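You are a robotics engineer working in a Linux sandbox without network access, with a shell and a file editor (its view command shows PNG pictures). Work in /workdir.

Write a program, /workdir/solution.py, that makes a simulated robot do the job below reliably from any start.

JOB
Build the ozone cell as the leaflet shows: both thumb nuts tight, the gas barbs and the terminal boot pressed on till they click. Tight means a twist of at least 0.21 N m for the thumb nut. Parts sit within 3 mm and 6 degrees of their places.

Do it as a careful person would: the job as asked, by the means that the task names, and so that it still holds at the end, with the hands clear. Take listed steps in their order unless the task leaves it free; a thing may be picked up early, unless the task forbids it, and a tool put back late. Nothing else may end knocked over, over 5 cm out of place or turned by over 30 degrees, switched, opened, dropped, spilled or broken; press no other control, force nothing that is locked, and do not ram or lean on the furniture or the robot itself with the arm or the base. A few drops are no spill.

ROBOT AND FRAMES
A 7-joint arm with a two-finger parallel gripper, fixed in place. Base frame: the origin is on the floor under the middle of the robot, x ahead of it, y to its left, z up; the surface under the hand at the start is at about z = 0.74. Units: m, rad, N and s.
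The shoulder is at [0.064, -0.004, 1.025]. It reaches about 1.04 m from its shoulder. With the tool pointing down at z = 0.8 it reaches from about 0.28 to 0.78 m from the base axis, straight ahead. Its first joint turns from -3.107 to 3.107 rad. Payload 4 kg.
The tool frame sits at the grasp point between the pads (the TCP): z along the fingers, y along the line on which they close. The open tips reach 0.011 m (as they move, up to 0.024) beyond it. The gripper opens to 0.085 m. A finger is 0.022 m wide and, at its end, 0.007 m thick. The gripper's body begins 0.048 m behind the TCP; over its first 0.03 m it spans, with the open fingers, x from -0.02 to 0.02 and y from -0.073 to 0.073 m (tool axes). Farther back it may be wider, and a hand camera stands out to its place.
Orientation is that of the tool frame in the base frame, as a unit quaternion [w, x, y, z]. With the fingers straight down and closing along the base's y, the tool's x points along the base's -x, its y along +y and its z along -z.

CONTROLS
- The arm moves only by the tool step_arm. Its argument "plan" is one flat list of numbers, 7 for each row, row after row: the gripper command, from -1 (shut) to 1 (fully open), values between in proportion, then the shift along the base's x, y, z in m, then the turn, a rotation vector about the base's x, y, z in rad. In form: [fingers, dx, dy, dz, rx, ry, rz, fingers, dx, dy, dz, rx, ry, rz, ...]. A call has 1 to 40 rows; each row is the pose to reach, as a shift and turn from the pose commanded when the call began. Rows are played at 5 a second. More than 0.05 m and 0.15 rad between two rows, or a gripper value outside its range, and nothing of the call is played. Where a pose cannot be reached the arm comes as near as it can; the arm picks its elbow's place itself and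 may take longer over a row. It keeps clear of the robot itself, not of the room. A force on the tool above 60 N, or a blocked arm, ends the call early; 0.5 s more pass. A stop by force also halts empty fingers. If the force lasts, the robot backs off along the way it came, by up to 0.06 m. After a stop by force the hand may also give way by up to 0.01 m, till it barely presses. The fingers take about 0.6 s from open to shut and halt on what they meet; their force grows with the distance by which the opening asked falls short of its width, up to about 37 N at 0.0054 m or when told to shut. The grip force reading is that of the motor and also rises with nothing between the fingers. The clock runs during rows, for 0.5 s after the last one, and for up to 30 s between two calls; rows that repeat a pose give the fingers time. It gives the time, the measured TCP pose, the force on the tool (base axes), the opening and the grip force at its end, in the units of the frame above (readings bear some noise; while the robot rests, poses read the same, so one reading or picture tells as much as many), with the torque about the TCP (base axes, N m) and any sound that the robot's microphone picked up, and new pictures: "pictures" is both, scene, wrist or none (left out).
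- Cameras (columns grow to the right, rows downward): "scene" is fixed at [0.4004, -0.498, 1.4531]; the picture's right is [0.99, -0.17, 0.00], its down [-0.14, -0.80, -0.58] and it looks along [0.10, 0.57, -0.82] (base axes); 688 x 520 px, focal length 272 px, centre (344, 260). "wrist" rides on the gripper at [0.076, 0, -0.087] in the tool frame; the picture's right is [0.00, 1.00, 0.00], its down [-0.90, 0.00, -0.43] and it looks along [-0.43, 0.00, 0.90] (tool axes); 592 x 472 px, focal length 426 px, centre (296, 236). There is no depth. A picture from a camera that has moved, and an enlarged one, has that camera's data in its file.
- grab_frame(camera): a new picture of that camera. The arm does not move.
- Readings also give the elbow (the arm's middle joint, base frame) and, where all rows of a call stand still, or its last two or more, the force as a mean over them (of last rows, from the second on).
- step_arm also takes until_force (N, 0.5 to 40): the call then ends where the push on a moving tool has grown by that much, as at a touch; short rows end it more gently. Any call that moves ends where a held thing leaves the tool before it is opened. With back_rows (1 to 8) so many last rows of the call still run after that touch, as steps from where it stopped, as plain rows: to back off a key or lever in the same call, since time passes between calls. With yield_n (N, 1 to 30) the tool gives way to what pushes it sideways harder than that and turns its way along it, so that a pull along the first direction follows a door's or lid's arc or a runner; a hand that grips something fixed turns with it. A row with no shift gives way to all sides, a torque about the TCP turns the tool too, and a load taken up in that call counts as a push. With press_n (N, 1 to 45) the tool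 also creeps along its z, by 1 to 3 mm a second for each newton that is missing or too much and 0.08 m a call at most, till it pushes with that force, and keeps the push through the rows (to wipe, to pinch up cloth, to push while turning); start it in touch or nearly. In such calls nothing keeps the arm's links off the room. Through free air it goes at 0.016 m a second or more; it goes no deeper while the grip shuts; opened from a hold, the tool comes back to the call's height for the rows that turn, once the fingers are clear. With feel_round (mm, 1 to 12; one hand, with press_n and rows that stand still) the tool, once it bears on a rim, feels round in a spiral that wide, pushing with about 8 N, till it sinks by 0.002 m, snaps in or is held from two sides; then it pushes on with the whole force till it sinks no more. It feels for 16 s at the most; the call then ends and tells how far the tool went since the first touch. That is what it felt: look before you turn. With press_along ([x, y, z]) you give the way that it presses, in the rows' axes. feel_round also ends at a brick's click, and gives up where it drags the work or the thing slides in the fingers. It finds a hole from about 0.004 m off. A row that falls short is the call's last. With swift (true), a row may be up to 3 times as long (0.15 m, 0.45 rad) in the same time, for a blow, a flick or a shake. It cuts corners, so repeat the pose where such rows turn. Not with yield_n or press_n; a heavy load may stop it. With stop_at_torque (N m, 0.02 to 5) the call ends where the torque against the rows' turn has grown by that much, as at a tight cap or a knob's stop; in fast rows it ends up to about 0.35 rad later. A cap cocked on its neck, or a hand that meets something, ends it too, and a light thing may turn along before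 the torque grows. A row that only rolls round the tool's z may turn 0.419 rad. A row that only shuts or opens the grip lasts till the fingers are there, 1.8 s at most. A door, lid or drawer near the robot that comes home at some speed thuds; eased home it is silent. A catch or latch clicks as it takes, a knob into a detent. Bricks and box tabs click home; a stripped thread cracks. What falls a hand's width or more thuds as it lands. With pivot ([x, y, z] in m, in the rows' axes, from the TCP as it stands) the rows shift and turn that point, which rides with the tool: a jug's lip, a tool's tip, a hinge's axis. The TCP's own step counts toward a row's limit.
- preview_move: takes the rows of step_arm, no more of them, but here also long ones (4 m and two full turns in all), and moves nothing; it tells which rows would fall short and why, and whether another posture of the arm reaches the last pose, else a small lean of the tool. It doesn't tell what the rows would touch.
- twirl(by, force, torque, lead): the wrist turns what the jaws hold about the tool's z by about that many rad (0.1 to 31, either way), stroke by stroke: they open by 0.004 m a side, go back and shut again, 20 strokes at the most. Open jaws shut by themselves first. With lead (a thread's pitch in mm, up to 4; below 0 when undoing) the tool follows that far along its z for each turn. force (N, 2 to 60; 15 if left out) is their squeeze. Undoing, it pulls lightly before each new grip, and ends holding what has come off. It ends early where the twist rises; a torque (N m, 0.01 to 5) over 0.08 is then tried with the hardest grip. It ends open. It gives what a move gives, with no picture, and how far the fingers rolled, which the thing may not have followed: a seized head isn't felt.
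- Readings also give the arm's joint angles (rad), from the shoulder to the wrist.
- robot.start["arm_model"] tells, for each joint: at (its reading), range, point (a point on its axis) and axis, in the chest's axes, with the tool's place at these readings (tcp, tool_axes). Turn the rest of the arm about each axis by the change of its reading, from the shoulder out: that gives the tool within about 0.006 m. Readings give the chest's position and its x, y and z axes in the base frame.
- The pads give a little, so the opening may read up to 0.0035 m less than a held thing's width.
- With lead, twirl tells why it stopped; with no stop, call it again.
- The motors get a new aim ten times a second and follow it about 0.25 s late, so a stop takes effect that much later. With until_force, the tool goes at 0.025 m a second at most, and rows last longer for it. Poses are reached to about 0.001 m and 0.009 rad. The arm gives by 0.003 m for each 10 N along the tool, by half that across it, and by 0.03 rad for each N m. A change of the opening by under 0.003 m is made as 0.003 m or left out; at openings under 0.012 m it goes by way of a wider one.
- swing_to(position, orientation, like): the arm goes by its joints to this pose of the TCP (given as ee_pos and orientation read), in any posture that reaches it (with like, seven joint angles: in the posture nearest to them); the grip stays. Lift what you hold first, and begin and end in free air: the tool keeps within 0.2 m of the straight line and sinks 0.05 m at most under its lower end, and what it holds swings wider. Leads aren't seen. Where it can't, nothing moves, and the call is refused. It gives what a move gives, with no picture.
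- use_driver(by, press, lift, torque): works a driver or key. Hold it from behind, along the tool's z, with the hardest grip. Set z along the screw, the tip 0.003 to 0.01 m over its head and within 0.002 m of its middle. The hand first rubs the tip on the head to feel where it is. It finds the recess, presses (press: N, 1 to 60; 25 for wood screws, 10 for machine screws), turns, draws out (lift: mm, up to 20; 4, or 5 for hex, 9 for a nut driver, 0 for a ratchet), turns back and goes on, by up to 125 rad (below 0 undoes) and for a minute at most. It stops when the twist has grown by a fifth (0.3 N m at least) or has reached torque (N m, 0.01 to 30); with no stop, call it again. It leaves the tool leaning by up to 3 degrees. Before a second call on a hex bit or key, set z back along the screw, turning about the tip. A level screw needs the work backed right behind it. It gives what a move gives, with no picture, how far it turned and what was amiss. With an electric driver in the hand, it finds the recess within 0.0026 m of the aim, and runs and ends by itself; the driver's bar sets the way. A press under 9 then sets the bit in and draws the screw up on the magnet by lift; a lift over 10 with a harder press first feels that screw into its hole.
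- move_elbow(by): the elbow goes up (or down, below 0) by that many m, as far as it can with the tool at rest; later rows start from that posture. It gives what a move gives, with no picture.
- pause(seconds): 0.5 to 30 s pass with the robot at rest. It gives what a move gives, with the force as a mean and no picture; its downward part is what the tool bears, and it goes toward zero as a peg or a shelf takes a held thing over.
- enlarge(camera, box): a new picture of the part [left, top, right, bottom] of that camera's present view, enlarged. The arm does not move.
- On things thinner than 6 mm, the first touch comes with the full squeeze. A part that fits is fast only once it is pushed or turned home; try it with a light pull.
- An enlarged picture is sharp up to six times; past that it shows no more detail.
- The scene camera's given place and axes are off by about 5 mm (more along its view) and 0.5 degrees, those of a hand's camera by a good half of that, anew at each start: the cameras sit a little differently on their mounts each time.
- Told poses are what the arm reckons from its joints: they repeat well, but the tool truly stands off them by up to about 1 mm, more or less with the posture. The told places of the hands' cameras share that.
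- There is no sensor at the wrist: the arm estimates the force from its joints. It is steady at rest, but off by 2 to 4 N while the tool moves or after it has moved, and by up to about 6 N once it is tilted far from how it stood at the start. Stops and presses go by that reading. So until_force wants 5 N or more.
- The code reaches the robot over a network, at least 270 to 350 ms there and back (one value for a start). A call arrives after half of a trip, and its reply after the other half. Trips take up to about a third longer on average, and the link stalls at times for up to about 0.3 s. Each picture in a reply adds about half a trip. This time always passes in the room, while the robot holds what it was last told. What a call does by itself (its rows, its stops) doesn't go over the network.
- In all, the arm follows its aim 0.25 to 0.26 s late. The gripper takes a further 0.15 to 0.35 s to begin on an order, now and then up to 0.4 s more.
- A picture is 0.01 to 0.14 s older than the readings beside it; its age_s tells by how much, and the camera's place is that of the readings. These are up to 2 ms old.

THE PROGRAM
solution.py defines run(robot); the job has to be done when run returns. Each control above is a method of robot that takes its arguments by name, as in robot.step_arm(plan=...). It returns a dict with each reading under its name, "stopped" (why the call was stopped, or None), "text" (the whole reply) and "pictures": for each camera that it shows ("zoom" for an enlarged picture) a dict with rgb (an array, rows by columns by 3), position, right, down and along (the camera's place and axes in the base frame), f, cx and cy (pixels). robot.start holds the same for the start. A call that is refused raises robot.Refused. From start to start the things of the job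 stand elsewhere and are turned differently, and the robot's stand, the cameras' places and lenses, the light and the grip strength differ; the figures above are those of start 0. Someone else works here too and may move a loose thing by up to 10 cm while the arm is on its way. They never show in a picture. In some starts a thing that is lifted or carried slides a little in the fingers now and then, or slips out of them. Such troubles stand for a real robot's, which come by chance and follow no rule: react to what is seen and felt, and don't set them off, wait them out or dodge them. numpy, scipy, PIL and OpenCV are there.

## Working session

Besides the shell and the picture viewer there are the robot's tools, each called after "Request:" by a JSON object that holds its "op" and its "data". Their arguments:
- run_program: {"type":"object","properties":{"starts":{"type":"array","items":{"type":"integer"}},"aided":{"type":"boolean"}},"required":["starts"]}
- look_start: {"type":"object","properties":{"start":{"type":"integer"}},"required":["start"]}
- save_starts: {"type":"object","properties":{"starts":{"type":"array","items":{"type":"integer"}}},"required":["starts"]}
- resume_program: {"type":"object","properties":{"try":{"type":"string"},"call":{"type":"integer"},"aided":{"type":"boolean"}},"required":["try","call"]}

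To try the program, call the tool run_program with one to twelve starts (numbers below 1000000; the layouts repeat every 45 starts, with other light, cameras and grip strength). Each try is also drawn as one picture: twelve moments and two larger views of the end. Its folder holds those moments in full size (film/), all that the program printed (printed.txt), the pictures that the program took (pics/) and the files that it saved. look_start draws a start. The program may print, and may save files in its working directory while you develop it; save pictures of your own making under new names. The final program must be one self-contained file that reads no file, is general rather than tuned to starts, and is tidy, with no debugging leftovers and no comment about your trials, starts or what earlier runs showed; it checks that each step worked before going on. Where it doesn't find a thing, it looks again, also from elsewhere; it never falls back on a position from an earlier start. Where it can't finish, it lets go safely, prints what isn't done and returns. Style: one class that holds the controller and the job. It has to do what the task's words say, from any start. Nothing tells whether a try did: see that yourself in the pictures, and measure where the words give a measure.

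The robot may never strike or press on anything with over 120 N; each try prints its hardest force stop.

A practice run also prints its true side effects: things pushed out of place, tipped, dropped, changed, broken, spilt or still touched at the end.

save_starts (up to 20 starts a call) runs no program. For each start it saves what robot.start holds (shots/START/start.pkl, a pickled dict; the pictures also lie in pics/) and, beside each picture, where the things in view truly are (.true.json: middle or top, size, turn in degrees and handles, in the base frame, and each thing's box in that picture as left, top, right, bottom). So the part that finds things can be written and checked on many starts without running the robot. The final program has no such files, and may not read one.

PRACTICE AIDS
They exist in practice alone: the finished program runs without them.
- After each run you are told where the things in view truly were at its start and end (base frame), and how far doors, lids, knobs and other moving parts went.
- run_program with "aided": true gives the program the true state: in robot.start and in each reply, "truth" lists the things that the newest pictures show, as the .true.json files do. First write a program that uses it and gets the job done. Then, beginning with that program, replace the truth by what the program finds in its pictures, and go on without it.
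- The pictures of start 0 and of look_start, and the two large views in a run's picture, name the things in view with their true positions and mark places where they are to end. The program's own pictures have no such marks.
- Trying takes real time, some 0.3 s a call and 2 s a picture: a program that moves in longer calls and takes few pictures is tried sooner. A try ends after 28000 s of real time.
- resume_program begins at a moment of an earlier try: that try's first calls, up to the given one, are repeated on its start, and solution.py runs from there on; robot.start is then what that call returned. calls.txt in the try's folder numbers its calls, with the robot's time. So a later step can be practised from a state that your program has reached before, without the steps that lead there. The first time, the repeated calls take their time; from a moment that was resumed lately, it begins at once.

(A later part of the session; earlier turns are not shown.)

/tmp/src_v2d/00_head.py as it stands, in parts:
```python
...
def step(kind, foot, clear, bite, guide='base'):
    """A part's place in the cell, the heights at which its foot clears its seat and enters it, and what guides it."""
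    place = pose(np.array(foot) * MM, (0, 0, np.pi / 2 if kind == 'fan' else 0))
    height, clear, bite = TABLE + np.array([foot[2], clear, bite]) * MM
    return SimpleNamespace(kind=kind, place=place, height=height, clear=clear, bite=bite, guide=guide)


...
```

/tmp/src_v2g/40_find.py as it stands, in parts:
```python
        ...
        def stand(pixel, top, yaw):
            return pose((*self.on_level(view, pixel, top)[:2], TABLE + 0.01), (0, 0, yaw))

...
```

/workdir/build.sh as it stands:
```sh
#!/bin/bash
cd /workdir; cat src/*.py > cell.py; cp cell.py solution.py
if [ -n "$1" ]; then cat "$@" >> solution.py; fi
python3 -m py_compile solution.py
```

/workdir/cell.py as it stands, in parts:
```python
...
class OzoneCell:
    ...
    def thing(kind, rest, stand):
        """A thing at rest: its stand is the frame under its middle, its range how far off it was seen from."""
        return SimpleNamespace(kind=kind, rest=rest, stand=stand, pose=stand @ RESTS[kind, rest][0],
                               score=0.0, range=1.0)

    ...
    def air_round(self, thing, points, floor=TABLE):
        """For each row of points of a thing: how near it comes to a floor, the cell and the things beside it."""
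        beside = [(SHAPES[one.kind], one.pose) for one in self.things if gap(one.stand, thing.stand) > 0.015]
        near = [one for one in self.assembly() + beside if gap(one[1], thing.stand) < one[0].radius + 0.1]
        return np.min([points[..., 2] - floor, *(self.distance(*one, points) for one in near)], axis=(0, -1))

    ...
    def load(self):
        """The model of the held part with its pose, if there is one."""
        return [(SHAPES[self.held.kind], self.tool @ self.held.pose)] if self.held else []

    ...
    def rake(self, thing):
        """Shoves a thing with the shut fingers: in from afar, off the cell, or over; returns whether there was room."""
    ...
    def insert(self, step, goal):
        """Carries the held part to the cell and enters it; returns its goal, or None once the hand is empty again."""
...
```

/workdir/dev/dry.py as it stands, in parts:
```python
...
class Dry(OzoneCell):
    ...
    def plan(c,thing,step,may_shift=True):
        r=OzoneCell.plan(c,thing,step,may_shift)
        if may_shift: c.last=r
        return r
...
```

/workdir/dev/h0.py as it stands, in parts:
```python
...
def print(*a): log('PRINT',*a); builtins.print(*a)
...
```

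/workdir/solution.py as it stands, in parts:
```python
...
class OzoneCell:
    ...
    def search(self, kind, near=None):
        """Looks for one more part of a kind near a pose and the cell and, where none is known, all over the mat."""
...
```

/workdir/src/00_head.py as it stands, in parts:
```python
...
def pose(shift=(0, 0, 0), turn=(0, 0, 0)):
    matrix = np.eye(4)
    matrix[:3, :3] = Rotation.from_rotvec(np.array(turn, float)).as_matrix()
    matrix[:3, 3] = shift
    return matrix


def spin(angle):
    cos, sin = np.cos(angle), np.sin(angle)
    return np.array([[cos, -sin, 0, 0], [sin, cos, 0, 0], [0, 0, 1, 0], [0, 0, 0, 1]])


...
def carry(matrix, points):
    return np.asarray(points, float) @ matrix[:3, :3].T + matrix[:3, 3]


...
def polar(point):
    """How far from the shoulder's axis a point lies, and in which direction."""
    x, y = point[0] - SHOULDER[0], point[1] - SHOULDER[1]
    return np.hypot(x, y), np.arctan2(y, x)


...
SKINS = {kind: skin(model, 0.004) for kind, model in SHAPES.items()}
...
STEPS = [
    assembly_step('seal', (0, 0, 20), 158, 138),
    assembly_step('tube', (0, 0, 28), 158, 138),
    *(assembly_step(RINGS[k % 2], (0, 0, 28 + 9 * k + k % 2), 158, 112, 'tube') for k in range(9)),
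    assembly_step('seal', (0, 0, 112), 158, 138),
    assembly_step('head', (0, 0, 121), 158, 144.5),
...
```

View /tmp/a.png

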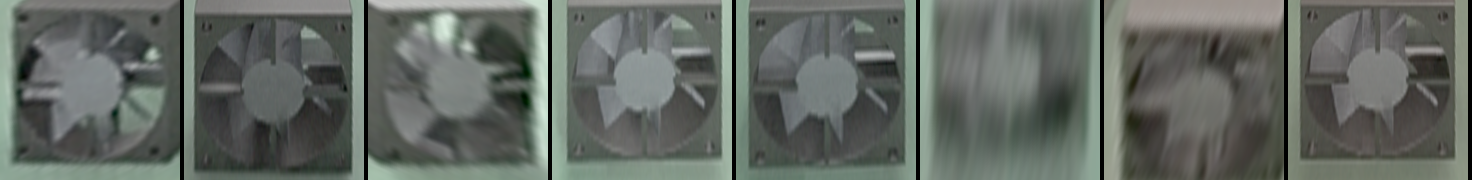

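```bash
cd /workdir; ./build.sh; cat dev/t_rake.py | head -40; cat > dev/t_near.py <<'E'
"t_near.py SEED N : parts dropped beside the cell: can they be taken or raked?"
import sys; sys.path.insert(0,'/workdir/dev')
from dry import *
L=pickle.load(open('/workdir/dev/layouts.pkl','rb'))
class Done(Exception): pass
seed,N=map(int,sys.argv[1:3]); rng=np.random.default_rng(seed); stat={}
for n in range(N):
    c=Dry(L[list(L)[rng.integers(8)]]); c.cell=pose(c.cell[:3,3])@spin(rng.uniform(0,7))
    k=rng.integers(1,19); step=STEPS[k]; c.things=[]
    c.built+=[SimpleNamespace(kind=s.kind,place=s.place,meant=s.place) for s in STEPS[:k]]
    rest='lying' if step.kind in('barb','boot','tube','fan') else 'upright'
    while True:
        onplate=n%4==0 and step.kind not in('head','fan')
        p=c.cell[:3,3]+np.r_[rng.uniform(-.17,.17,2),0.02*onplate]; t=c.thing(step.kind,rest,pose(p,(0,0,rng.uniform(0,7))))
        d=c.air_round(t,carry(t.pose,SKINS[t.kind])+(0,0,0.001*onplate),floor=0); loc=carry(inv(c.cell),p)
        if (0.0005<d and abs(loc[0])<.085 and -.045<loc[1]<.075) if onplate else 0.001<d<0.04: break
    t.score=1.8; c.things=[t]; t0=time.time(); p=c.plan(t,step); r='take' if p.effort<np.inf else None
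    if not r:
        def stop(*a,**k): raise Done
        c.travel=stop
        try: c.rake(t); r='FAIL'
        except Done: r='rake'
    stat[onplate,r]=stat.get((onplate,r),0)+1
    if r=='FAIL': print(n,k,step.kind,'plate' if onplate else 'mat','cell r',round(polar(c.cell[:3,3])[0],2),'part r',round(polar(t.stand[:3,3])[0],2),'local',(loc[:2]*1000).round(),'air',round(d*1000),f'{time.time()-t0:.0f}s',flush=True)
print(stat)
E
(timeout 560 python3 dev/t_near.py 1 80 > /tmp/c0.txt 2>&1 & timeout 560 python3 dev/t_near.py 2 80 > /tmp/c1.txt 2>&1; wait); cat /tmp/c0.txt /tmp/c1.txt
```

```text
"offline: plan / rake options for stray parts in stored states"
import sys,time; sys.argv=sys.argv[:1]; sys.path.insert(0,'/workdir/dev')
from t_scan import *
class Stop(Exception): pass
for k in (97,106,115,120,96,17,35,108,24,72,74,122):
    e=E[k]
    for call,c,v in views(e):
        k0=len(c.known(e.kind)); c.observe(v,e.kind)
        F=sorted(c.scan(v,e.kind),key=by_score)[-1:] if len(c.known(e.kind))==k0 else []
        c.things+=F
        T=[t for t in c.known(e.kind) if np.linalg.norm(t.stand[:2,3]-e.truth[0][:2])<0.03]
        if T: break
    t=T[0]; step=[s for s in STEPS[len(c.built)-1:] if s.kind==e.kind][0]
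    t0=time.time(); p=c.plan(t,step); t1=time.time(); out=[]
    c.travel=lambda *a:None; c.search=lambda *a:None
    def move(*g,**k):
        if len(g)==2: out.append(f'lean {np.degrees(np.arccos(-g[0][2,2])):.0f} tip {carry(inv(c.cell),fingertip(g[0],0)[0])*1000} by {c.cell[:3,:3].T@(g[1]-g[0])[:3,3]*1000}')
    c.move=move; n=len(c.strokes(t)); r=c.rake(t)
    print(k,e.kind,t.rest,'at',carry(inv(c.cell),carry(t.pose,SHAPES[t.kind].middle))*1000,'plan',round(p.effort,1),getattr(p,'rest',''),f'{t1-t0:.0f}s | rake',n,out,f'{time.time()-t1:.0f}s',flush=True)
24 13 nut plate cell r 0.57 part r 0.62 local [-47. -24.] air 1 8s
28 15 boot plate cell r 0.57 part r 0.63 local [ 61. -23.] air 1 3s
{(True, 'take'): 16, (False, 'take'): 62, (True, 'FAIL'): 2}
8 9 spacer plate cell r 0.48 part r 0.54 local [ 0. 60.] air 1 4s
24 16 barb plate cell r 0.51 part r 0.44 local [-52.  48.] air 1 5s
36 15 boot plate cell r 0.6 part r 0.65 local [-30. -40.] air 1 2s
60 3 spacer plate cell r 0.6 part r 0.65 local [-1. 54.] air 1 4s
64 9 spacer plate cell r 0.6 part r 0.6 local [46. 30.] air 1 6s
{(True, 'take'): 12, (False, 'take'): 63, (True, 'FAIL'): 5}
```

```bash
cd /workdir; ./build.sh; awk 'length>120' solution.py; python3 -m pyflakes solution.py 2>&1 | head; python3 - <<'E'
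import ast,re
s=open('/workdir/solution.py').read(); t=ast.parse(s)
names=[n.name for n in ast.walk(t) if isinstance(n,ast.FunctionDef)]+[x.id for n in t.body if isinstance(n,ast.Assign) for tg in n.targets for x in ast.walk(tg) if isinstance(x,ast.Name)]
print('unused',[n for n in names if len(re.findall(r'\b'+n+r'\b',s))<2])
print('classes',[n.name for n in ast.walk(t) if isinstance(n,ast.ClassDef)], len(s.splitlines()),'lines')
print([l.strip() for l in s.splitlines() if re.search(r'open\(|pickle|truth|import (os|sys|time)|start [0-9]|trial|debug',l)])
E
grep -n "#" solution.py | grep -v "# ------" | cut -c1-150; grep -l crack runs/03*/log.txt; grep -h twirl runs/038_start9[0-3]/log.txt | cut -c1-260 | head -8
```

```text
python3.13: No module named pyflakes
unused ['run', '__init__']
classes ['OzoneCell'] 1618 lines
[]
24:PLAY = 0.008  # by so much the fingers open wider than what they pass
26:GIVE = 0.00035  # so far a pushing hand gives way for each N across
27:STROKE = 0.05  # so far a part is shoved that can't be taken where it lies
29:# Offsets at which a seat is felt for: along the camera's view, which judges that way worst, and across it.
180:# The hand's body with the wrist, and its camera, in the tool's frame.
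187:# The cell's frame lies on the table under the electrode: x along the posts, y toward the fan.
211:# How each thing may rest on the table, and how many turns about the vertical then look the same.
212:# A thing that lies on its side points its lower end along x.
220:# These are thought of only once a part has gone astray.
233:TOPPLED = ('head', 'lying')  # no grip can turn this up, so it is pushed over
235:# The least and most redness, blueness and brightness of each thing: logarithms, relative to the mat.
249:MIRRORED = {'barb': 0.16}  # the share of a shiny thing that takes on the mat's colour
250:KNURLED = {'nut': 0.15}  # the share of a rough thing's edges that strays from its model
297:        self.drift = np.eye(4)  # from the arm's readings to the frame of the hand camera's told places
301:        self.mount = np.eye(4)  # how the hand camera truly sits, relative to its told place
302:        self.aim = self.tool  # the pose last commanded
303:        self.grip = OPEN  # the opening last commanded
304:        self.things = []  # what lies about on the mat
305:        self.built = []  # the base and the parts on it, with their places in the cell's frame
307:        self.astray = set()  # the kinds of the parts that have slipped or have gone missing
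308:        self.snags = np.zeros((0, 3))  # where the fingertips have met something that isn't known
309:        self.mirages = []  # the places of things that a closer look didn't bear out
310:        self.held = None  # the part in the hand, with its pose in the tool's frame
311:        self.clutter = np.zeros((len(RADII), len(BEARINGS)))  # heights of the things that have no model
312:        self.inland = np.zeros(self.clutter.shape)  # how far it is to the end of the free mat
1571:            # Where the fingers can't take the first seal all the way down, the tube does that.
   #370 twirl  {'by': 31.0, 'force': 15, 'lead': 1.25, 'torque': 0.3} t 702.6 [609.1 -31.9 906.2] F [-1. -1.  3.] w 0.0444 0.1  {'fingers rolled': 15.882, 'strokes': 6} 
   #373 twirl  {'by': 31.0, 'force': 15, 'lead': 1.25, 'torque': 0.3} t 777.6 [608.9 -31.6 906.6] F [-1. -1.  1.] w 0.0444 0.0  {'fingers rolled': 15.708, 'strokes': 6} 
   #376 twirl  {'by': 31.0, 'force': 15, 'lead': 1.25, 'torque': 0.3} t 820.4 [609.3 -31.3 908.1] F [-1. -0.  1.] w 0.0444 0.0 the twist at the wrist rose to the torque asked for {'fingers rolled': 5.62, 'strokes': 4} 
   #401 twirl  {'by': 31.0, 'force': 15, 'lead': 1.25, 'torque': 0.3} t 924.0 [ 609.1 -167.6  905.9] F [-1. -1.  2.] w 0.0448 0.1  {'fingers rolled': 15.708, 'strokes': 6} 
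   #404 twirl  {'by': 31.0, 'force': 15, 'lead': 1.25, 'torque': 0.3} t 987.2 [ 609.3 -167.5  907. ] F [-1. -1.  0.] w 0.0448 0.1  {'fingers rolled': 12.566, 'strokes': 5} 
   #407 twirl  {'by': 31.0, 'force': 15, 'lead': 1.25, 'torque': 0.3} t 1053.5 [ 609.1 -167.3  907.6] F [-1. -0.  1.] w 0.0451 0.0 the twist at the wrist rose to the torque asked for {'fingers rolled': 9.652, 'strokes': 6} 
   #329 twirl  {'by': 31.0, 'force': 15, 'lead': 1.25, 'torque': 0.3} t 680.1 [597.4 -97.  908.3] F [ 1. -0. -1.] w 0.0439 0.1  {'fingers rolled': 15.882, 'strokes': 6} 
   #332 twirl  {'by': 31.0, 'force': 15, 'lead': 1.25, 'torque': 0.3} t 755.2 [596.8 -97.1 906.8] F [ 0. -1. -0.] w 0.0444 0.0  {'fingers rolled': 15.708, 'strokes': 6} 
```

```bash
cd /workdir && ./build.sh && wc -l solution.py && python3 -c "import ast;ast.parse(open('solution.py').read())"
```

```text
1618 solution.py
```

Request:
{"op": "run_program", "data": {"starts": [32,33,34,35,36,37,38,39,40,41,42,43]}}

```text
start 32: the program ran to its end; ended at 1309 s after 530 calls; force stops 0; side effects: none; picture: runs/040_start32/film.png
truly, at the start (base frame, m): cell base middle [0.599, 0.015, 0.819], turned 22.0 degrees; tube seal middle [0.331, -0.005, 0.744], turned 143.0 degrees; tube seal middle [0.406, 0.294, 0.744], turned 58.0 degrees; ceramic tube middle [0.357, -0.137, 0.782], turned 122.0 degrees; cooling disc middle [0.525, 0.44, 0.745], turned -23.0 degrees; cell spacer middle [0.302, 0.091, 0.744], turned -88.0 degrees; cooling disc middle [0.497, 0.183, 0.745], turned -97.0 degrees; cell spacer middle [0.583, 0.275, 0.744], turned 70.0 degrees; cooling disc middle [0.399, 0.393, 0.745], turned -128.0 degrees; cell spacer middle [0.311, 0.283, 0.744], turned 71.0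 degrees; cooling disc middle [0.384, 0.164, 0.745], turned 102.0 degrees; cell spacer middle [0.425, -0.026, 0.744], turned -35.0 degrees; cooling disc middle [0.651, 0.189, 0.745], turned -3.0 degrees; cell head middle [0.399, -0.283, 0.75], turned -101.0 degrees; cell fan middle [0.533, -0.497, 0.77], turned -96.0 degrees; thumb nut middle [0.427, -0.123, 0.747], turned -24.0 degrees
truly, at the end (base frame, m): cell base middle [0.599, 0.015, 0.819], turned 22.0 degrees; cooling disc middle [0.604, 0.001, 0.845], turned -15.0 degrees; cooling disc middle [0.605, 0.001, 0.774], turned -94.0 degrees; cooling disc middle [0.605, 0.001, 0.827], turned -159.0 degrees; cooling disc middle [0.605, 0.001, 0.792], turned 113.0 degrees; cooling disc middle [0.605, 0.001, 0.809], turned 4.0 degrees; cell head middle [0.605, 0.001, 0.872], turned 22.0 degrees; cell fan middle [0.583, 0.057, 0.791], turned -158.0 degrees; thumb nut middle [0.542, -0.025, 0.884], turned -61.0 degrees; gas barb middle [0.636, 0.014, 0.891], turned 100.0 degrees; thumb nut middle [0.668, 0.026, 0.884], turned 169.0 degrees; gas barb middle [0.575, -0.011, 0.891], turned 132.0 degrees; terminal boot middle [0.605, 0.001, 0.892], turned 115.0 degrees
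The cell is built: both nuts are tight, and the boot, the barbs and the fan are home.

start 33: the program ran to its end; ended at 1235 s after 478 calls; force stops 0; side effects: none; picture: runs/040_start33/film.png
truly, at the start (base frame, m): cell base middle [0.525, -0.008, 0.819], turned 72.0 degrees; tube seal middle [0.36, 0.392, 0.744], turned -22.0 degrees; tube seal middle [0.659, 0.02, 0.744], turned -172.0 degrees; ceramic tube middle [0.558, -0.189, 0.782], turned -93.0 degrees; cooling disc middle [0.523, 0.211, 0.745], turned 175.0 degrees; cell spacer middle [0.326, 0.313, 0.744], turned 87.0 degrees; cooling disc middle [0.407, 0.231, 0.745], turned 143.0 degrees; cell spacer middle [0.371, 0.016, 0.744], turned 150.0 degrees; cooling disc middle [0.652, 0.191, 0.745], turned -31.0 degrees; cell spacer middle [0.369, 0.11, 0.744], turned 102.0 degrees; cooling disc middle [0.704, 0.33, 0.745], turned 162.0 degrees; cell spacer middle [0.323, 0.201, 0.744], turned 11.0 degrees; cooling disc middle [0.46, 0.534, 0.745], turned 109.0 degrees; cell head middle [0.38, -0.258, 0.75], turned 9.0 degrees; cell fan middle [0.448, -0.434, 0.77], turned -128.0 degrees; thumb nut middle [0.595, -0.443, 0.747], turned 66.0 degrees
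truly, at the end (base frame, m): cell base middle [0.525, -0.009, 0.819], turned 72.0 degrees; cooling disc middle [0.539, -0.013, 0.774], turned 179.0 degrees; cooling disc middle [0.539, -0.014, 0.809], turned 144.0 degrees; cooling disc middle [0.539, -0.014, 0.792], turned -31.0 degrees; cooling disc middle [0.538, -0.012, 0.827], turned 173.0 degrees; cooling disc middle [0.539, -0.013, 0.845], turned -180.0 degrees; cell head middle [0.54, -0.013, 0.872], turned 72.0 degrees; cell fan middle [0.482, 0.006, 0.791], turned 72.0 degrees; thumb nut middle [0.56, 0.051, 0.884], turned 76.0 degrees; gas barb middle [0.55, 0.018, 0.891], turned 80.0 degrees; thumb nut middle [0.518, -0.078, 0.884], turned -107.0 degrees; gas barb middle [0.53, -0.045, 0.891], turned -109.0 degrees; terminal boot middle [0.539, -0.013, 0.892], turned 147.0 degrees
The cell is built: both nuts are tight, and the boot, the barbs and the fan are home.

start 34: the program ran to its end; ended at 1330 s after 530 calls; force stops 0; side effects: none; picture: runs/040_start34/film.png
truly, at the start (base frame, m): cell base middle [0.626, 0.096, 0.819], turned -6.0 degrees; tube seal middle [0.382, 0.505, 0.744], turned 90.0 degrees; tube seal middle [0.504, 0.258, 0.744], turned -101.0 degrees; ceramic tube middle [0.729, -0.293, 0.782], turned 163.0 degrees; cooling disc middle [0.367, 0.325, 0.745], turned -158.0 degrees; cell spacer middle [0.634, 0.337, 0.744], turned -55.0 degrees; cooling disc middle [0.428, 0.145, 0.745], turned 84.0 degrees; cell spacer middle [0.565, -0.023, 0.744], turned -103.0 degrees; cooling disc middle [0.727, 0.345, 0.745], turned 120.0 degrees; cell spacer middle [0.398, -0.029, 0.744], turned -6.0 degrees; cooling disc middle [0.527, 0.335, 0.745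], turned -74.0 degrees; cell spacer middle [0.704, 0.446, 0.744], turned -137.0 degrees; cooling disc middle [0.669, 0.236, 0.745], turned 72.0 degrees; cell head middle [0.457, -0.274, 0.75], turned 5.0 degrees; cell fan middle [0.568, -0.367, 0.77], turned -73.0 degrees; thumb nut middle [0.405, -0.354, 0.747], turned -102.0 degrees
truly, at the end (base frame, m): cell base middle [0.626, 0.096, 0.819], turned -6.0 degrees; cooling disc middle [0.624, 0.082, 0.809], turned 144.0 degrees; cooling disc middle [0.624, 0.081, 0.792], turned 55.0 degrees; cooling disc middle [0.625, 0.081, 0.845], turned 113.0 degrees; cooling disc middle [0.624, 0.081, 0.827], turned -79.0 degrees; cooling disc middle [0.625, 0.081, 0.774], turned 64.0 degrees; cell head middle [0.625, 0.081, 0.872], turned -6.0 degrees; cell fan middle [0.632, 0.142, 0.791], turned -6.0 degrees; thumb nut middle [0.692, 0.075, 0.884], turned -108.0 degrees; gas barb middle [0.593, 0.084, 0.891], turned -114.0 degrees; thumb nut middle [0.557, 0.088, 0.884], turned -160.0 degrees; gas barb middle [0.658, 0.077, 0.891], turned -95.0 degrees; terminal boot middle [0.625, 0.082, 0.892], turned -99.0 degrees
The cell is built: both nuts are tight, and the boot, the barbs and the fan are home.

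start 35: the program ran to its end; ended at 1256 s after 514 calls; force stops 0; side effects: none; picture: runs/040_start35/film.png
truly, at the start (base frame, m): cell base middle [0.594, 0.015, 0.819], turned -84.0 degrees; tube seal middle [0.44, -0.014, 0.744], turned 89.0 degrees; tube seal middle [0.365, 0.253, 0.744], turned 2.0 degrees; ceramic tube middle [0.453, -0.33, 0.782], turned 22.0 degrees; cooling disc middle [0.564, 0.306, 0.745], turned -141.0 degrees; cell spacer middle [0.375, 0.466, 0.744], turned -17.0 degrees; cooling disc middle [0.544, 0.48, 0.745], turned 106.0 degrees; cell spacer middle [0.507, 0.21, 0.744], turned 88.0 degrees; cooling disc middle [0.588, 0.206, 0.745], turned -115.0 degrees; cell spacer middle [0.429, 0.061, 0.744], turned -81.0 degrees; cooling disc middle [0.42, 0.161, 0.745], turned 55.0 degrees; cell spacer middle [0.694, 0.267, 0.744], turned 110.0 degrees; cooling disc middle [0.427, 0.358, 0.745], turned 130.0 degrees; cell head middle [0.538, -0.317, 0.75], turned -92.0 degrees; cell fan middle [0.384, -0.306, 0.77], turned -88.0 degrees; thumb nut middle [0.433, -0.075, 0.747], turned -92.0 degrees
truly, at the end (base frame, m): cell base middle [0.594, 0.015, 0.819], turned -84.0 degrees; cooling disc middle [0.579, 0.013, 0.792], turned -155.0 degrees; cooling disc middle [0.58, 0.013, 0.845], turned 97.0 degrees; cooling disc middle [0.579, 0.013, 0.809], turned -126.0 degrees; cooling disc middle [0.58, 0.013, 0.774], turned 57.0 degrees; cooling disc middle [0.58, 0.013, 0.827], turned 119.0 degrees; cell head middle [0.58, 0.014, 0.872], turned -84.0 degrees; cell fan middle [0.639, 0.019, 0.791], turned -85.0 degrees; thumb nut middle [0.586, -0.055, 0.884], turned -117.0 degrees; gas barb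 middle [0.577, 0.047, 0.891], turned 166.0 degrees; thumb nut middle [0.572, 0.081, 0.884], turned 101.0 degrees; gas barb middle [0.583, -0.019, 0.891], turned -99.0 degrees; terminal boot middle [0.579, 0.013, 0.892], turned 125.0 degrees
The cell is built: both nuts are tight, and the boot, the barbs and the fan are home.

start 36: the program ran to its end; ended at 1215 s after 466 calls; force stops 0; side effects: none; picture: runs/040_start36/film.png
truly, at the start (base frame, m): cell base middle [0.588, -0.003, 0.819], turned -178.0 degrees; tube seal middle [0.392, -0.016, 0.744], turned -45.0 degrees; tube seal middle [0.437, -0.173, 0.744], turned -2.0 degrees; ceramic tube middle [0.518, -0.4, 0.782], turned -111.0 degrees; cooling disc middle [0.494, 0.161, 0.745], turned 98.0 degrees; cell spacer middle [0.601, 0.518, 0.744], turned -78.0 degrees; cooling disc middle [0.529, 0.274, 0.745], turned -35.0 degrees; cell spacer middle [0.697, 0.205, 0.744], turned -74.0 degrees; cooling disc middle [0.744, 0.296, 0.745], turned -169.0 degrees; cell spacer middle [0.66, 0.27, 0.744], turned -110.0 degrees; cooling disc middle [0.4, 0.278, 0.745], turned 31.0 degrees; cell spacer middle [0.377, 0.366, 0.744], turned -156.0 degrees; cooling disc middle [0.575, 0.427, 0.745], turned 57.0 degrees; cell head middle [0.54, -0.258, 0.75], turned -66.0 degrees; cell fan middle [0.392, -0.296, 0.77], turned -94.0 degrees; thumb nut middle [0.379, -0.122, 0.747], turned -87.0 degrees
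truly, at the end (base frame, m): cell base middle [0.587, -0.003, 0.819], turned -178.0 degrees; cooling disc middle [0.587, 0.013, 0.774], turned 81.0 degrees; cooling disc middle [0.587, 0.013, 0.792], turned -35.0 degrees; cooling disc middle [0.587, 0.014, 0.809], turned 176.0 degrees; cooling disc middle [0.586, 0.013, 0.827], turned 17.0 degrees; cooling disc middle [0.587, 0.013, 0.845], turned 59.0 degrees; cell head middle [0.587, 0.013, 0.872], turned 2.0 degrees; cell fan middle [0.59, -0.048, 0.791], turned -177.0 degrees; thumb nut middle [0.655, 0.015, 0.884], turned -95.0 degrees; gas barb middle [0.554, 0.012, 0.891], turned 112.0 degrees; thumb nut middle [0.519, 0.01, 0.884], turned 127.0 degrees; gas barb middle [0.62, 0.014, 0.891], turned 92.0 degrees; terminal boot middle [0.587, 0.012, 0.892], turned 107.0 degrees
The cell is built: both nuts are tight, and the boot, the barbs and the fan are home.

start 37: the program ran to its end; ended at 1281 s after 494 calls; force stops 0; side effects: none; picture: runs/040_start37/film.png
truly, at the start (base frame, m): cell base middle [0.466, 0.048, 0.819], turned 101.0 degrees; tube seal middle [0.603, 0.215, 0.744], turned -28.0 degrees; tube seal middle [0.697, 0.185, 0.744], turned 58.0 degrees; ceramic tube middle [0.383, -0.204, 0.782], turned 19.0 degrees; cooling disc middle [0.358, 0.441, 0.745], turned 89.0 degrees; cell spacer middle [0.612, 0.057, 0.744], turned -147.0 degrees; cooling disc middle [0.593, 0.358, 0.745], turned 123.0 degrees; cell spacer middle [0.375, 0.254, 0.744], turned -64.0 degrees; cooling disc middle [0.72, 0.268, 0.745], turned 164.0 degrees; cell spacer middle [0.475, 0.361, 0.744], turned -90.0 degrees; cooling disc middle [0.445, 0.48, 0.745], turned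 -136.0 degrees; cell spacer middle [0.682, 0.35, 0.744], turned 117.0 degrees; cooling disc middle [0.476, 0.201, 0.745], turned -2.0 degrees; cell head middle [0.501, -0.183, 0.75], turned 122.0 degrees; cell fan middle [0.56, -0.328, 0.77], turned -67.0 degrees; thumb nut middle [0.361, -0.144, 0.747], turned 67.0 degrees
truly, at the end (base frame, m): cell base middle [0.466, 0.048, 0.819], turned 101.0 degrees; cooling disc middle [0.481, 0.052, 0.809], turned 88.0 degrees; cooling disc middle [0.48, 0.052, 0.827], turned 134.0 degrees; cooling disc middle [0.481, 0.052, 0.792], turned 99.0 degrees; cooling disc middle [0.481, 0.051, 0.845], turned -141.0 degrees; cooling disc middle [0.481, 0.051, 0.774], turned -52.0 degrees; cell head middle [0.481, 0.051, 0.872], turned 101.0 degrees; cell fan middle [0.422, 0.039, 0.791], turned -79.0 degrees; thumb nut middle [0.494, -0.016, 0.884], turned 122.0 degrees; gas barb middle [0.487, 0.018, 0.891], turned -140.0 degrees; thumb nut middle [0.467, 0.118, 0.884], turned -144.0 degrees; gas barb middle [0.474, 0.083, 0.891], turned 141.0 degrees; terminal boot middle [0.481, 0.051, 0.892], turned 131.0 degrees
The cell is built: both nuts are tight, and the boot, the barbs and the fan are home.

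start 38: the program ran to its end; ended at 1295 s after 533 calls; force stops 0; side effects: none; picture: runs/040_start38/film.png
truly, at the start (base frame, m): cell base middle [0.641, 0.15, 0.819], turned 115.0 degrees; tube seal middle [0.63, 0.429, 0.744], turned 153.0 degrees; tube seal middle [0.478, 0.264, 0.744], turned 92.0 degrees; ceramic tube middle [0.546, -0.369, 0.782], turned 61.0 degrees; cooling disc middle [0.447, 0.373, 0.745], turned 152.0 degrees; cell spacer middle [0.47, 0.586, 0.744], turned 105.0 degrees; cooling disc middle [0.841, 0.353, 0.745], turned 153.0 degrees; cell spacer middle [0.467, 0.044, 0.744], turned 116.0 degrees; cooling disc middle [0.427, 0.13, 0.745], turned -31.0 degrees; cell spacer middle [0.479, 0.496, 0.744], turned 11.0 degrees; cooling disc middle [0.358, 0.262, 0.745], turned -22.0 degrees; cell spacer middle [0.723, 0.56, 0.744], turned -169.0 degrees; cooling disc middle [0.714, 0.336, 0.745], turned 162.0 degrees; cell head middle [0.436, -0.137, 0.75], turned -49.0 degrees; cell fan middle [0.551, -0.273, 0.77], turned -63.0 degrees; thumb nut middle [0.4, 0.023, 0.747], turned 0.0 degrees
truly, at the end (base frame, m): cell base middle [0.641, 0.151, 0.819], turned 115.0 degrees; cooling disc middle [0.655, 0.157, 0.845], turned 147.0 degrees; cooling disc middle [0.655, 0.157, 0.792], turned 179.0 degrees; cooling disc middle [0.655, 0.157, 0.809], turned -38.0 degrees; cooling disc middle [0.655, 0.157, 0.827], turned -14.0 degrees; cooling disc middle [0.655, 0.157, 0.774], turned 126.0 degrees; cell head middle [0.656, 0.157, 0.872], turned -65.0 degrees; cell fan middle [0.601, 0.131, 0.791], turned -65.0 degrees; thumb nut middle [0.684, 0.096, 0.884], turned 56.0 degrees; gas barb middle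 [0.642, 0.187, 0.891], turned 167.0 degrees; thumb nut middle [0.626, 0.219, 0.884], turned 142.0 degrees; gas barb middle [0.67, 0.127, 0.891], turned -152.0 degrees; terminal boot middle [0.655, 0.157, 0.892], turned -129.0 degrees
The cell is built: both nuts are tight, and the boot, the barbs and the fan are home.

start 39: the program ran to its end; ended at 1410 s after 539 calls; force stops 0; side effects: none; picture: runs/040_start39/film.png
truly, at the start (base frame, m): cell base middle [0.62, 0.065, 0.819], turned 97.0 degrees; tube seal middle [0.722, 0.375, 0.744], turned -85.0 degrees; tube seal middle [0.465, 0.567, 0.744], turned -100.0 degrees; ceramic tube middle [0.506, -0.013, 0.782], turned -111.0 degrees; cooling disc middle [0.458, 0.048, 0.745], turned 92.0 degrees; cell spacer middle [0.406, 0.257, 0.744], turned -70.0 degrees; cooling disc middle [0.428, 0.336, 0.745], turned -29.0 degrees; cell spacer middle [0.68, 0.463, 0.744], turned 74.0 degrees; cooling disc middle [0.529, 0.341, 0.745], turned -10.0 degrees; cell spacer middle [0.574, 0.515, 0.744], turned -43.0 degrees; cooling disc middle [0.453, 0.443, 0.745], turned -38.0 degrees; cell spacer middle [0.584, 0.248, 0.744], turned 77.0 degrees; cooling disc middle [0.648, 0.326, 0.745], turned -87.0 degrees; cell head middle [0.483, -0.163, 0.75], turned 117.0 degrees; cell fan middle [0.527, -0.333, 0.77], turned -86.0 degrees; thumb nut middle [0.463, 0.161, 0.747], turned -29.0 degrees
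truly, at the end (base frame, m): cell base middle [0.62, 0.065, 0.819], turned 97.0 degrees; cooling disc middle [0.636, 0.066, 0.774], turned 77.0 degrees; cooling disc middle [0.636, 0.067, 0.809], turned -22.0 degrees; cooling disc middle [0.636, 0.066, 0.845], turned -4.0 degrees; cooling disc middle [0.636, 0.066, 0.827], turned -104.0 degrees; cooling disc middle [0.636, 0.066, 0.792], turned -72.0 degrees; cell head middle [0.635, 0.067, 0.872], turned 97.0 degrees; cell fan middle [0.576, 0.059, 0.791], turned -83.0 degrees; thumb nut middle [0.644, -0.001, 0.884], turned 38.0 degrees; gas barb middle [0.639, 0.034, 0.891], turned -142.0 degrees; thumb nut middle [0.626, 0.134, 0.884], turned 166.0 degrees; gas barb middle [0.631, 0.099, 0.891], turned 157.0 degrees; terminal boot middle [0.635, 0.067, 0.892], turned -158.0 degrees
The cell is built: both nuts are tight, and the boot, the barbs and the fan are home.

start 40: the program ran to its end; ended at 1193 s after 465 calls; force stops 0; side effects: none; picture: runs/040_start40/film.png
truly, at the start (base frame, m): cell base middle [0.53, 0.162, 0.819], turned 176.0 degrees; tube seal middle [0.54, 0.419, 0.744], turned 17.0 degrees; tube seal middle [0.467, 0.057, 0.744], turned -94.0 degrees; ceramic tube middle [0.644, -0.433, 0.782], turned 135.0 degrees; cooling disc middle [0.392, 0.344, 0.745], turned 12.0 degrees; cell spacer middle [0.691, 0.29, 0.744], turned 163.0 degrees; cooling disc middle [0.381, 0.149, 0.745], turned -164.0 degrees; cell spacer middle [0.681, 0.429, 0.744], turned -51.0 degrees; cooling disc middle [0.577, 0.321, 0.745], turned 8.0 degrees; cell spacer middle [0.379, 0.251, 0.744], turned -133.0 degrees; cooling disc middle [0.414, 0.447, 0.745], turned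 94.0 degrees; cell spacer middle [0.635, 0.52, 0.744], turned -150.0 degrees; cooling disc middle [0.698, 0.215, 0.745], turned -68.0 degrees; cell head middle [0.499, -0.043, 0.75], turned 165.0 degrees; cell fan middle [0.384, -0.267, 0.77], turned -71.0 degrees; thumb nut middle [0.652, -0.08, 0.747], turned -18.0 degrees
truly, at the end (base frame, m): cell base middle [0.53, 0.163, 0.819], turned 176.0 degrees; cooling disc middle [0.53, 0.178, 0.809], turned 8.0 degrees; cooling disc middle [0.531, 0.178, 0.774], turned 149.0 degrees; cooling disc middle [0.532, 0.178, 0.792], turned 10.0 degrees; cooling disc middle [0.531, 0.178, 0.845], turned 90.0 degrees; cooling disc middle [0.531, 0.179, 0.827], turned -75.0 degrees; cell head middle [0.531, 0.178, 0.872], turned 176.0 degrees; cell fan middle [0.528, 0.117, 0.791], turned 176.0 degrees; thumb nut middle [0.463, 0.182, 0.884], turned -5.0 degrees; gas barb middle [0.564, 0.176, 0.891], turned -87.0 degrees; thumb nut middle [0.599, 0.173, 0.884], turned -6.0 degrees; gas barb middle [0.498, 0.181, 0.891], turned -109.0 degrees; terminal boot middle [0.531, 0.178, 0.892], turned -108.0 degrees
The cell is built: both nuts are tight, and the boot, the barbs and the fan are home.

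start 41: the program ran to its end; ended at 1255 s after 469 calls; force stops 0; side effects: none; picture: runs/040_start41/film.png
truly, at the start (base frame, m): cell base middle [0.459, -0.026, 0.819], turned 153.0 degrees; tube seal middle [0.612, -0.056, 0.744], turned -117.0 degrees; tube seal middle [0.313, 0.043, 0.744], turned 166.0 degrees; ceramic tube middle [0.306, -0.125, 0.782], turned 27.0 degrees; cooling disc middle [0.354, 0.29, 0.745], turned 140.0 degrees; cell spacer middle [0.564, 0.173, 0.744], turned 148.0 degrees; cooling disc middle [0.754, 0.179, 0.745], turned 163.0 degrees; cell spacer middle [0.409, 0.116, 0.744], turned 12.0 degrees; cooling disc middle [0.67, 0.118, 0.745], turned -100.0 degrees; cell spacer middle [0.679, 0.385, 0.744], turned 24.0 degrees; cooling disc middle [0.41, 0.417, 0.745], turned 137.0 degrees; cell spacer middle [0.436, 0.261, 0.744], turned -65.0 degrees; cooling disc middle [0.583, 0.303, 0.745], turned -92.0 degrees; cell head middle [0.475, -0.23, 0.75], turned 67.0 degrees; cell fan middle [0.493, -0.437, 0.77], turned -116.0 degrees; thumb nut middle [0.378, -0.163, 0.747], turned -87.0 degrees
truly, at the end (base frame, m): cell base middle [0.459, -0.025, 0.819], turned 153.0 degrees; cooling disc middle [0.466, -0.013, 0.845], turned 128.0 degrees; cooling disc middle [0.467, -0.012, 0.792], turned 21.0 degrees; cooling disc middle [0.466, -0.013, 0.774], turned -104.0 degrees; cooling disc middle [0.467, -0.012, 0.827], turned 130.0 degrees; cooling disc middle [0.465, -0.013, 0.809], turned -99.0 degrees; cell head middle [0.466, -0.012, 0.872], turned -27.0 degrees; cell fan middle [0.439, -0.066, 0.791], turned 154.0 degrees; thumb nut middle [0.526, -0.042, 0.884], turned -83.0 degrees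; gas barb middle [0.496, -0.027, 0.891], turned -116.0 degrees; thumb nut middle [0.405, 0.018, 0.884], turned -95.0 degrees; gas barb middle [0.437, 0.003, 0.891], turned -117.0 degrees; terminal boot middle [0.465, -0.012, 0.892], turned -117.0 degrees
The cell is built: both nuts are tight, and the boot, the barbs and the fan are home.

start 42: the program ran to its end; ended at 1244 s after 503 calls; force stops 0; side effects: none; picture: runs/040_start42/film.png
truly, at the start (base frame, m): cell base middle [0.672, -0.068, 0.819], turned 0.0 degrees; tube seal middle [0.757, 0.12, 0.744], turned 14.0 degrees; tube seal middle [0.644, 0.177, 0.744], turned 156.0 degrees; ceramic tube middle [0.651, -0.182, 0.782], turned 136.0 degrees; cooling disc middle [0.485, 0.168, 0.745], turned 1.0 degrees; cell spacer middle [0.584, -0.275, 0.744], turned -83.0 degrees; cooling disc middle [0.495, 0.051, 0.745], turned 61.0 degrees; cell spacer middle [0.533, -0.052, 0.744], turned 179.0 degrees; cooling disc middle [0.647, 0.066, 0.745], turned -96.0 degrees; cell spacer middle [0.487, -0.153, 0.744], turned -20.0 degrees; cooling disc middle [0.475, 0.258, 0.745], turned -5.0 degrees; cell spacer middle [0.781, 0.057, 0.744], turned 167.0 degrees; cooling disc middle [0.869, 0.247, 0.745], turned 36.0 degrees; cell head middle [0.66, -0.35, 0.75], turned -87.0 degrees; cell fan middle [0.654, -0.52, 0.77], turned -52.0 degrees; thumb nut middle [0.719, -0.193, 0.747], turned 114.0 degrees
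truly, at the end (base frame, m): cell base middle [0.672, -0.068, 0.819], turned 0.0 degrees; cooling disc middle [0.672, -0.083, 0.809], turned -12.0 degrees; cooling disc middle [0.672, -0.083, 0.792], turned 49.0 degrees; cooling disc middle [0.672, -0.083, 0.774], turned -114.0 degrees; cooling disc middle [0.673, -0.083, 0.827], turned -26.0 degrees; cooling disc middle [0.672, -0.084, 0.845], turned 35.0 degrees; cell head middle [0.673, -0.084, 0.872], turned 0.0 degrees; cell fan middle [0.673, -0.023, 0.791], turned -180.0 degrees; thumb nut middle [0.74, -0.083, 0.884], turned 115.0 degrees; gas barb middle [0.64, -0.083, 0.891], turned 95.0 degrees; thumb nut middle [0.604, -0.083, 0.884], turned -42.0 degrees; gas barb middle [0.706, -0.084, 0.891], turned 96.0 degrees; terminal boot middle [0.672, -0.083, 0.892], turned 106.0 degrees
The cell is built: both nuts are tight, and the boot, the barbs and the fan are home.

start 43: the program ran to its end; ended at 1279 s after 530 calls; force stops 1, the hardest at 60 N; side effects: none; picture: runs/040_start43/film.png
truly, at the start (base frame, m): cell base middle [0.662, 0.009, 0.819], turned 65.0 degrees; tube seal middle [0.398, 0.023, 0.744], turned -13.0 degrees; tube seal middle [0.475, 0.162, 0.744], turned -79.0 degrees; ceramic tube middle [0.727, -0.364, 0.782], turned -12.0 degrees; cooling disc middle [0.546, 0.185, 0.745], turned 3.0 degrees; cell spacer middle [0.428, 0.23, 0.744], turned 95.0 degrees; cooling disc middle [0.51, 0.069, 0.745], turned -41.0 degrees; cell spacer middle [0.587, 0.456, 0.744], turned 166.0 degrees; cooling disc middle [0.579, 0.308, 0.745], turned 19.0 degrees; cell spacer middle [0.473, -0.014, 0.744], turned 107.0 degrees; cooling disc middle [0.435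, 0.494, 0.745], turned -39.0 degrees; cell spacer middle [0.675, 0.178, 0.744], turned 21.0 degrees; cooling disc middle [0.715, 0.268, 0.745], turned -134.0 degrees; cell head middle [0.566, -0.235, 0.75], turned -90.0 degrees; cell fan middle [0.452, -0.427, 0.77], turned -103.0 degrees; thumb nut middle [0.447, -0.077, 0.747], turned 11.0 degrees
truly, at the end (base frame, m): cell base middle [0.663, 0.009, 0.819], turned 65.0 degrees; cooling disc middle [0.675, 0.003, 0.809], turned -5.0 degrees; cooling disc middle [0.676, 0.003, 0.774], turned -49.0 degrees; cooling disc middle [0.676, 0.003, 0.827], turned 11.0 degrees; cooling disc middle [0.676, 0.003, 0.845], turned -49.0 degrees; cooling disc middle [0.676, 0.003, 0.792], turned -143.0 degrees; cell head middle [0.677, 0.003, 0.872], turned 65.0 degrees; cell fan middle [0.623, 0.028, 0.791], turned 65.0 degrees; thumb nut middle [0.648, -0.059, 0.884], turned -69.0 degrees; gas barb middle [0.664, -0.027, 0.891], turned 149.0 degrees; thumb nut middle [0.705, 0.065, 0.884], turned 56.0 degrees; gas barb middle [0.691, 0.033, 0.891], turned 167.0 degrees; terminal boot middle [0.676, 0.003, 0.892], turned 155.0 degrees
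The cell is built: both nuts are tight, and the boot, the barbs and the fan are home.
```

```bash
cd /workdir; ls runs/040_start43; for s in 32 33 34 35 36 37 38 39 40 41 42 43; do echo "== $s"; cat runs/040_start$s/printed.txt | head -10; done; head -5 runs/040_start43/calls.txt; grep -n -i "force\b.*stop\|stopped\|above 60" runs/040_start43/calls.txt | head
```

```text
calls.txt
film
film.png
pics
printed.txt
solution.py
== 32
The cell is built: both nuts are tight, and the boot, the barbs and the fan are home.
== 33
The cell is built: both nuts are tight, and the boot, the barbs and the fan are home.
== 34
The cell is built: both nuts are tight, and the boot, the barbs and the fan are home.
== 35
The cell is built: both nuts are tight, and the boot, the barbs and the fan are home.
== 36
The cell is built: both nuts are tight, and the boot, the barbs and the fan are home.
== 37
The cell is built: both nuts are tight, and the boot, the barbs and the fan are home.
== 38
The cell is built: both nuts are tight, and the boot, the barbs and the fan are home.
== 39
The cell is built: both nuts are tight, and the boot, the barbs and the fan are home.
== 40
The cell is built: both nuts are tight, and the boot, the barbs and the fan are home.
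== 41
The cell is built: both nuts are tight, and the boot, the barbs and the fan are home.
== 42
The cell is built: both nuts are tight, and the boot, the barbs and the fan are home.
== 43
The cell is built: both nuts are tight, and the boot, the barbs and the fan are home.
1 8.4 s swing_to
2 8.7 s grab_frame
3 10.6 s swing_to
4 10.9 s grab_frame
5 13.1 s swing_to
```

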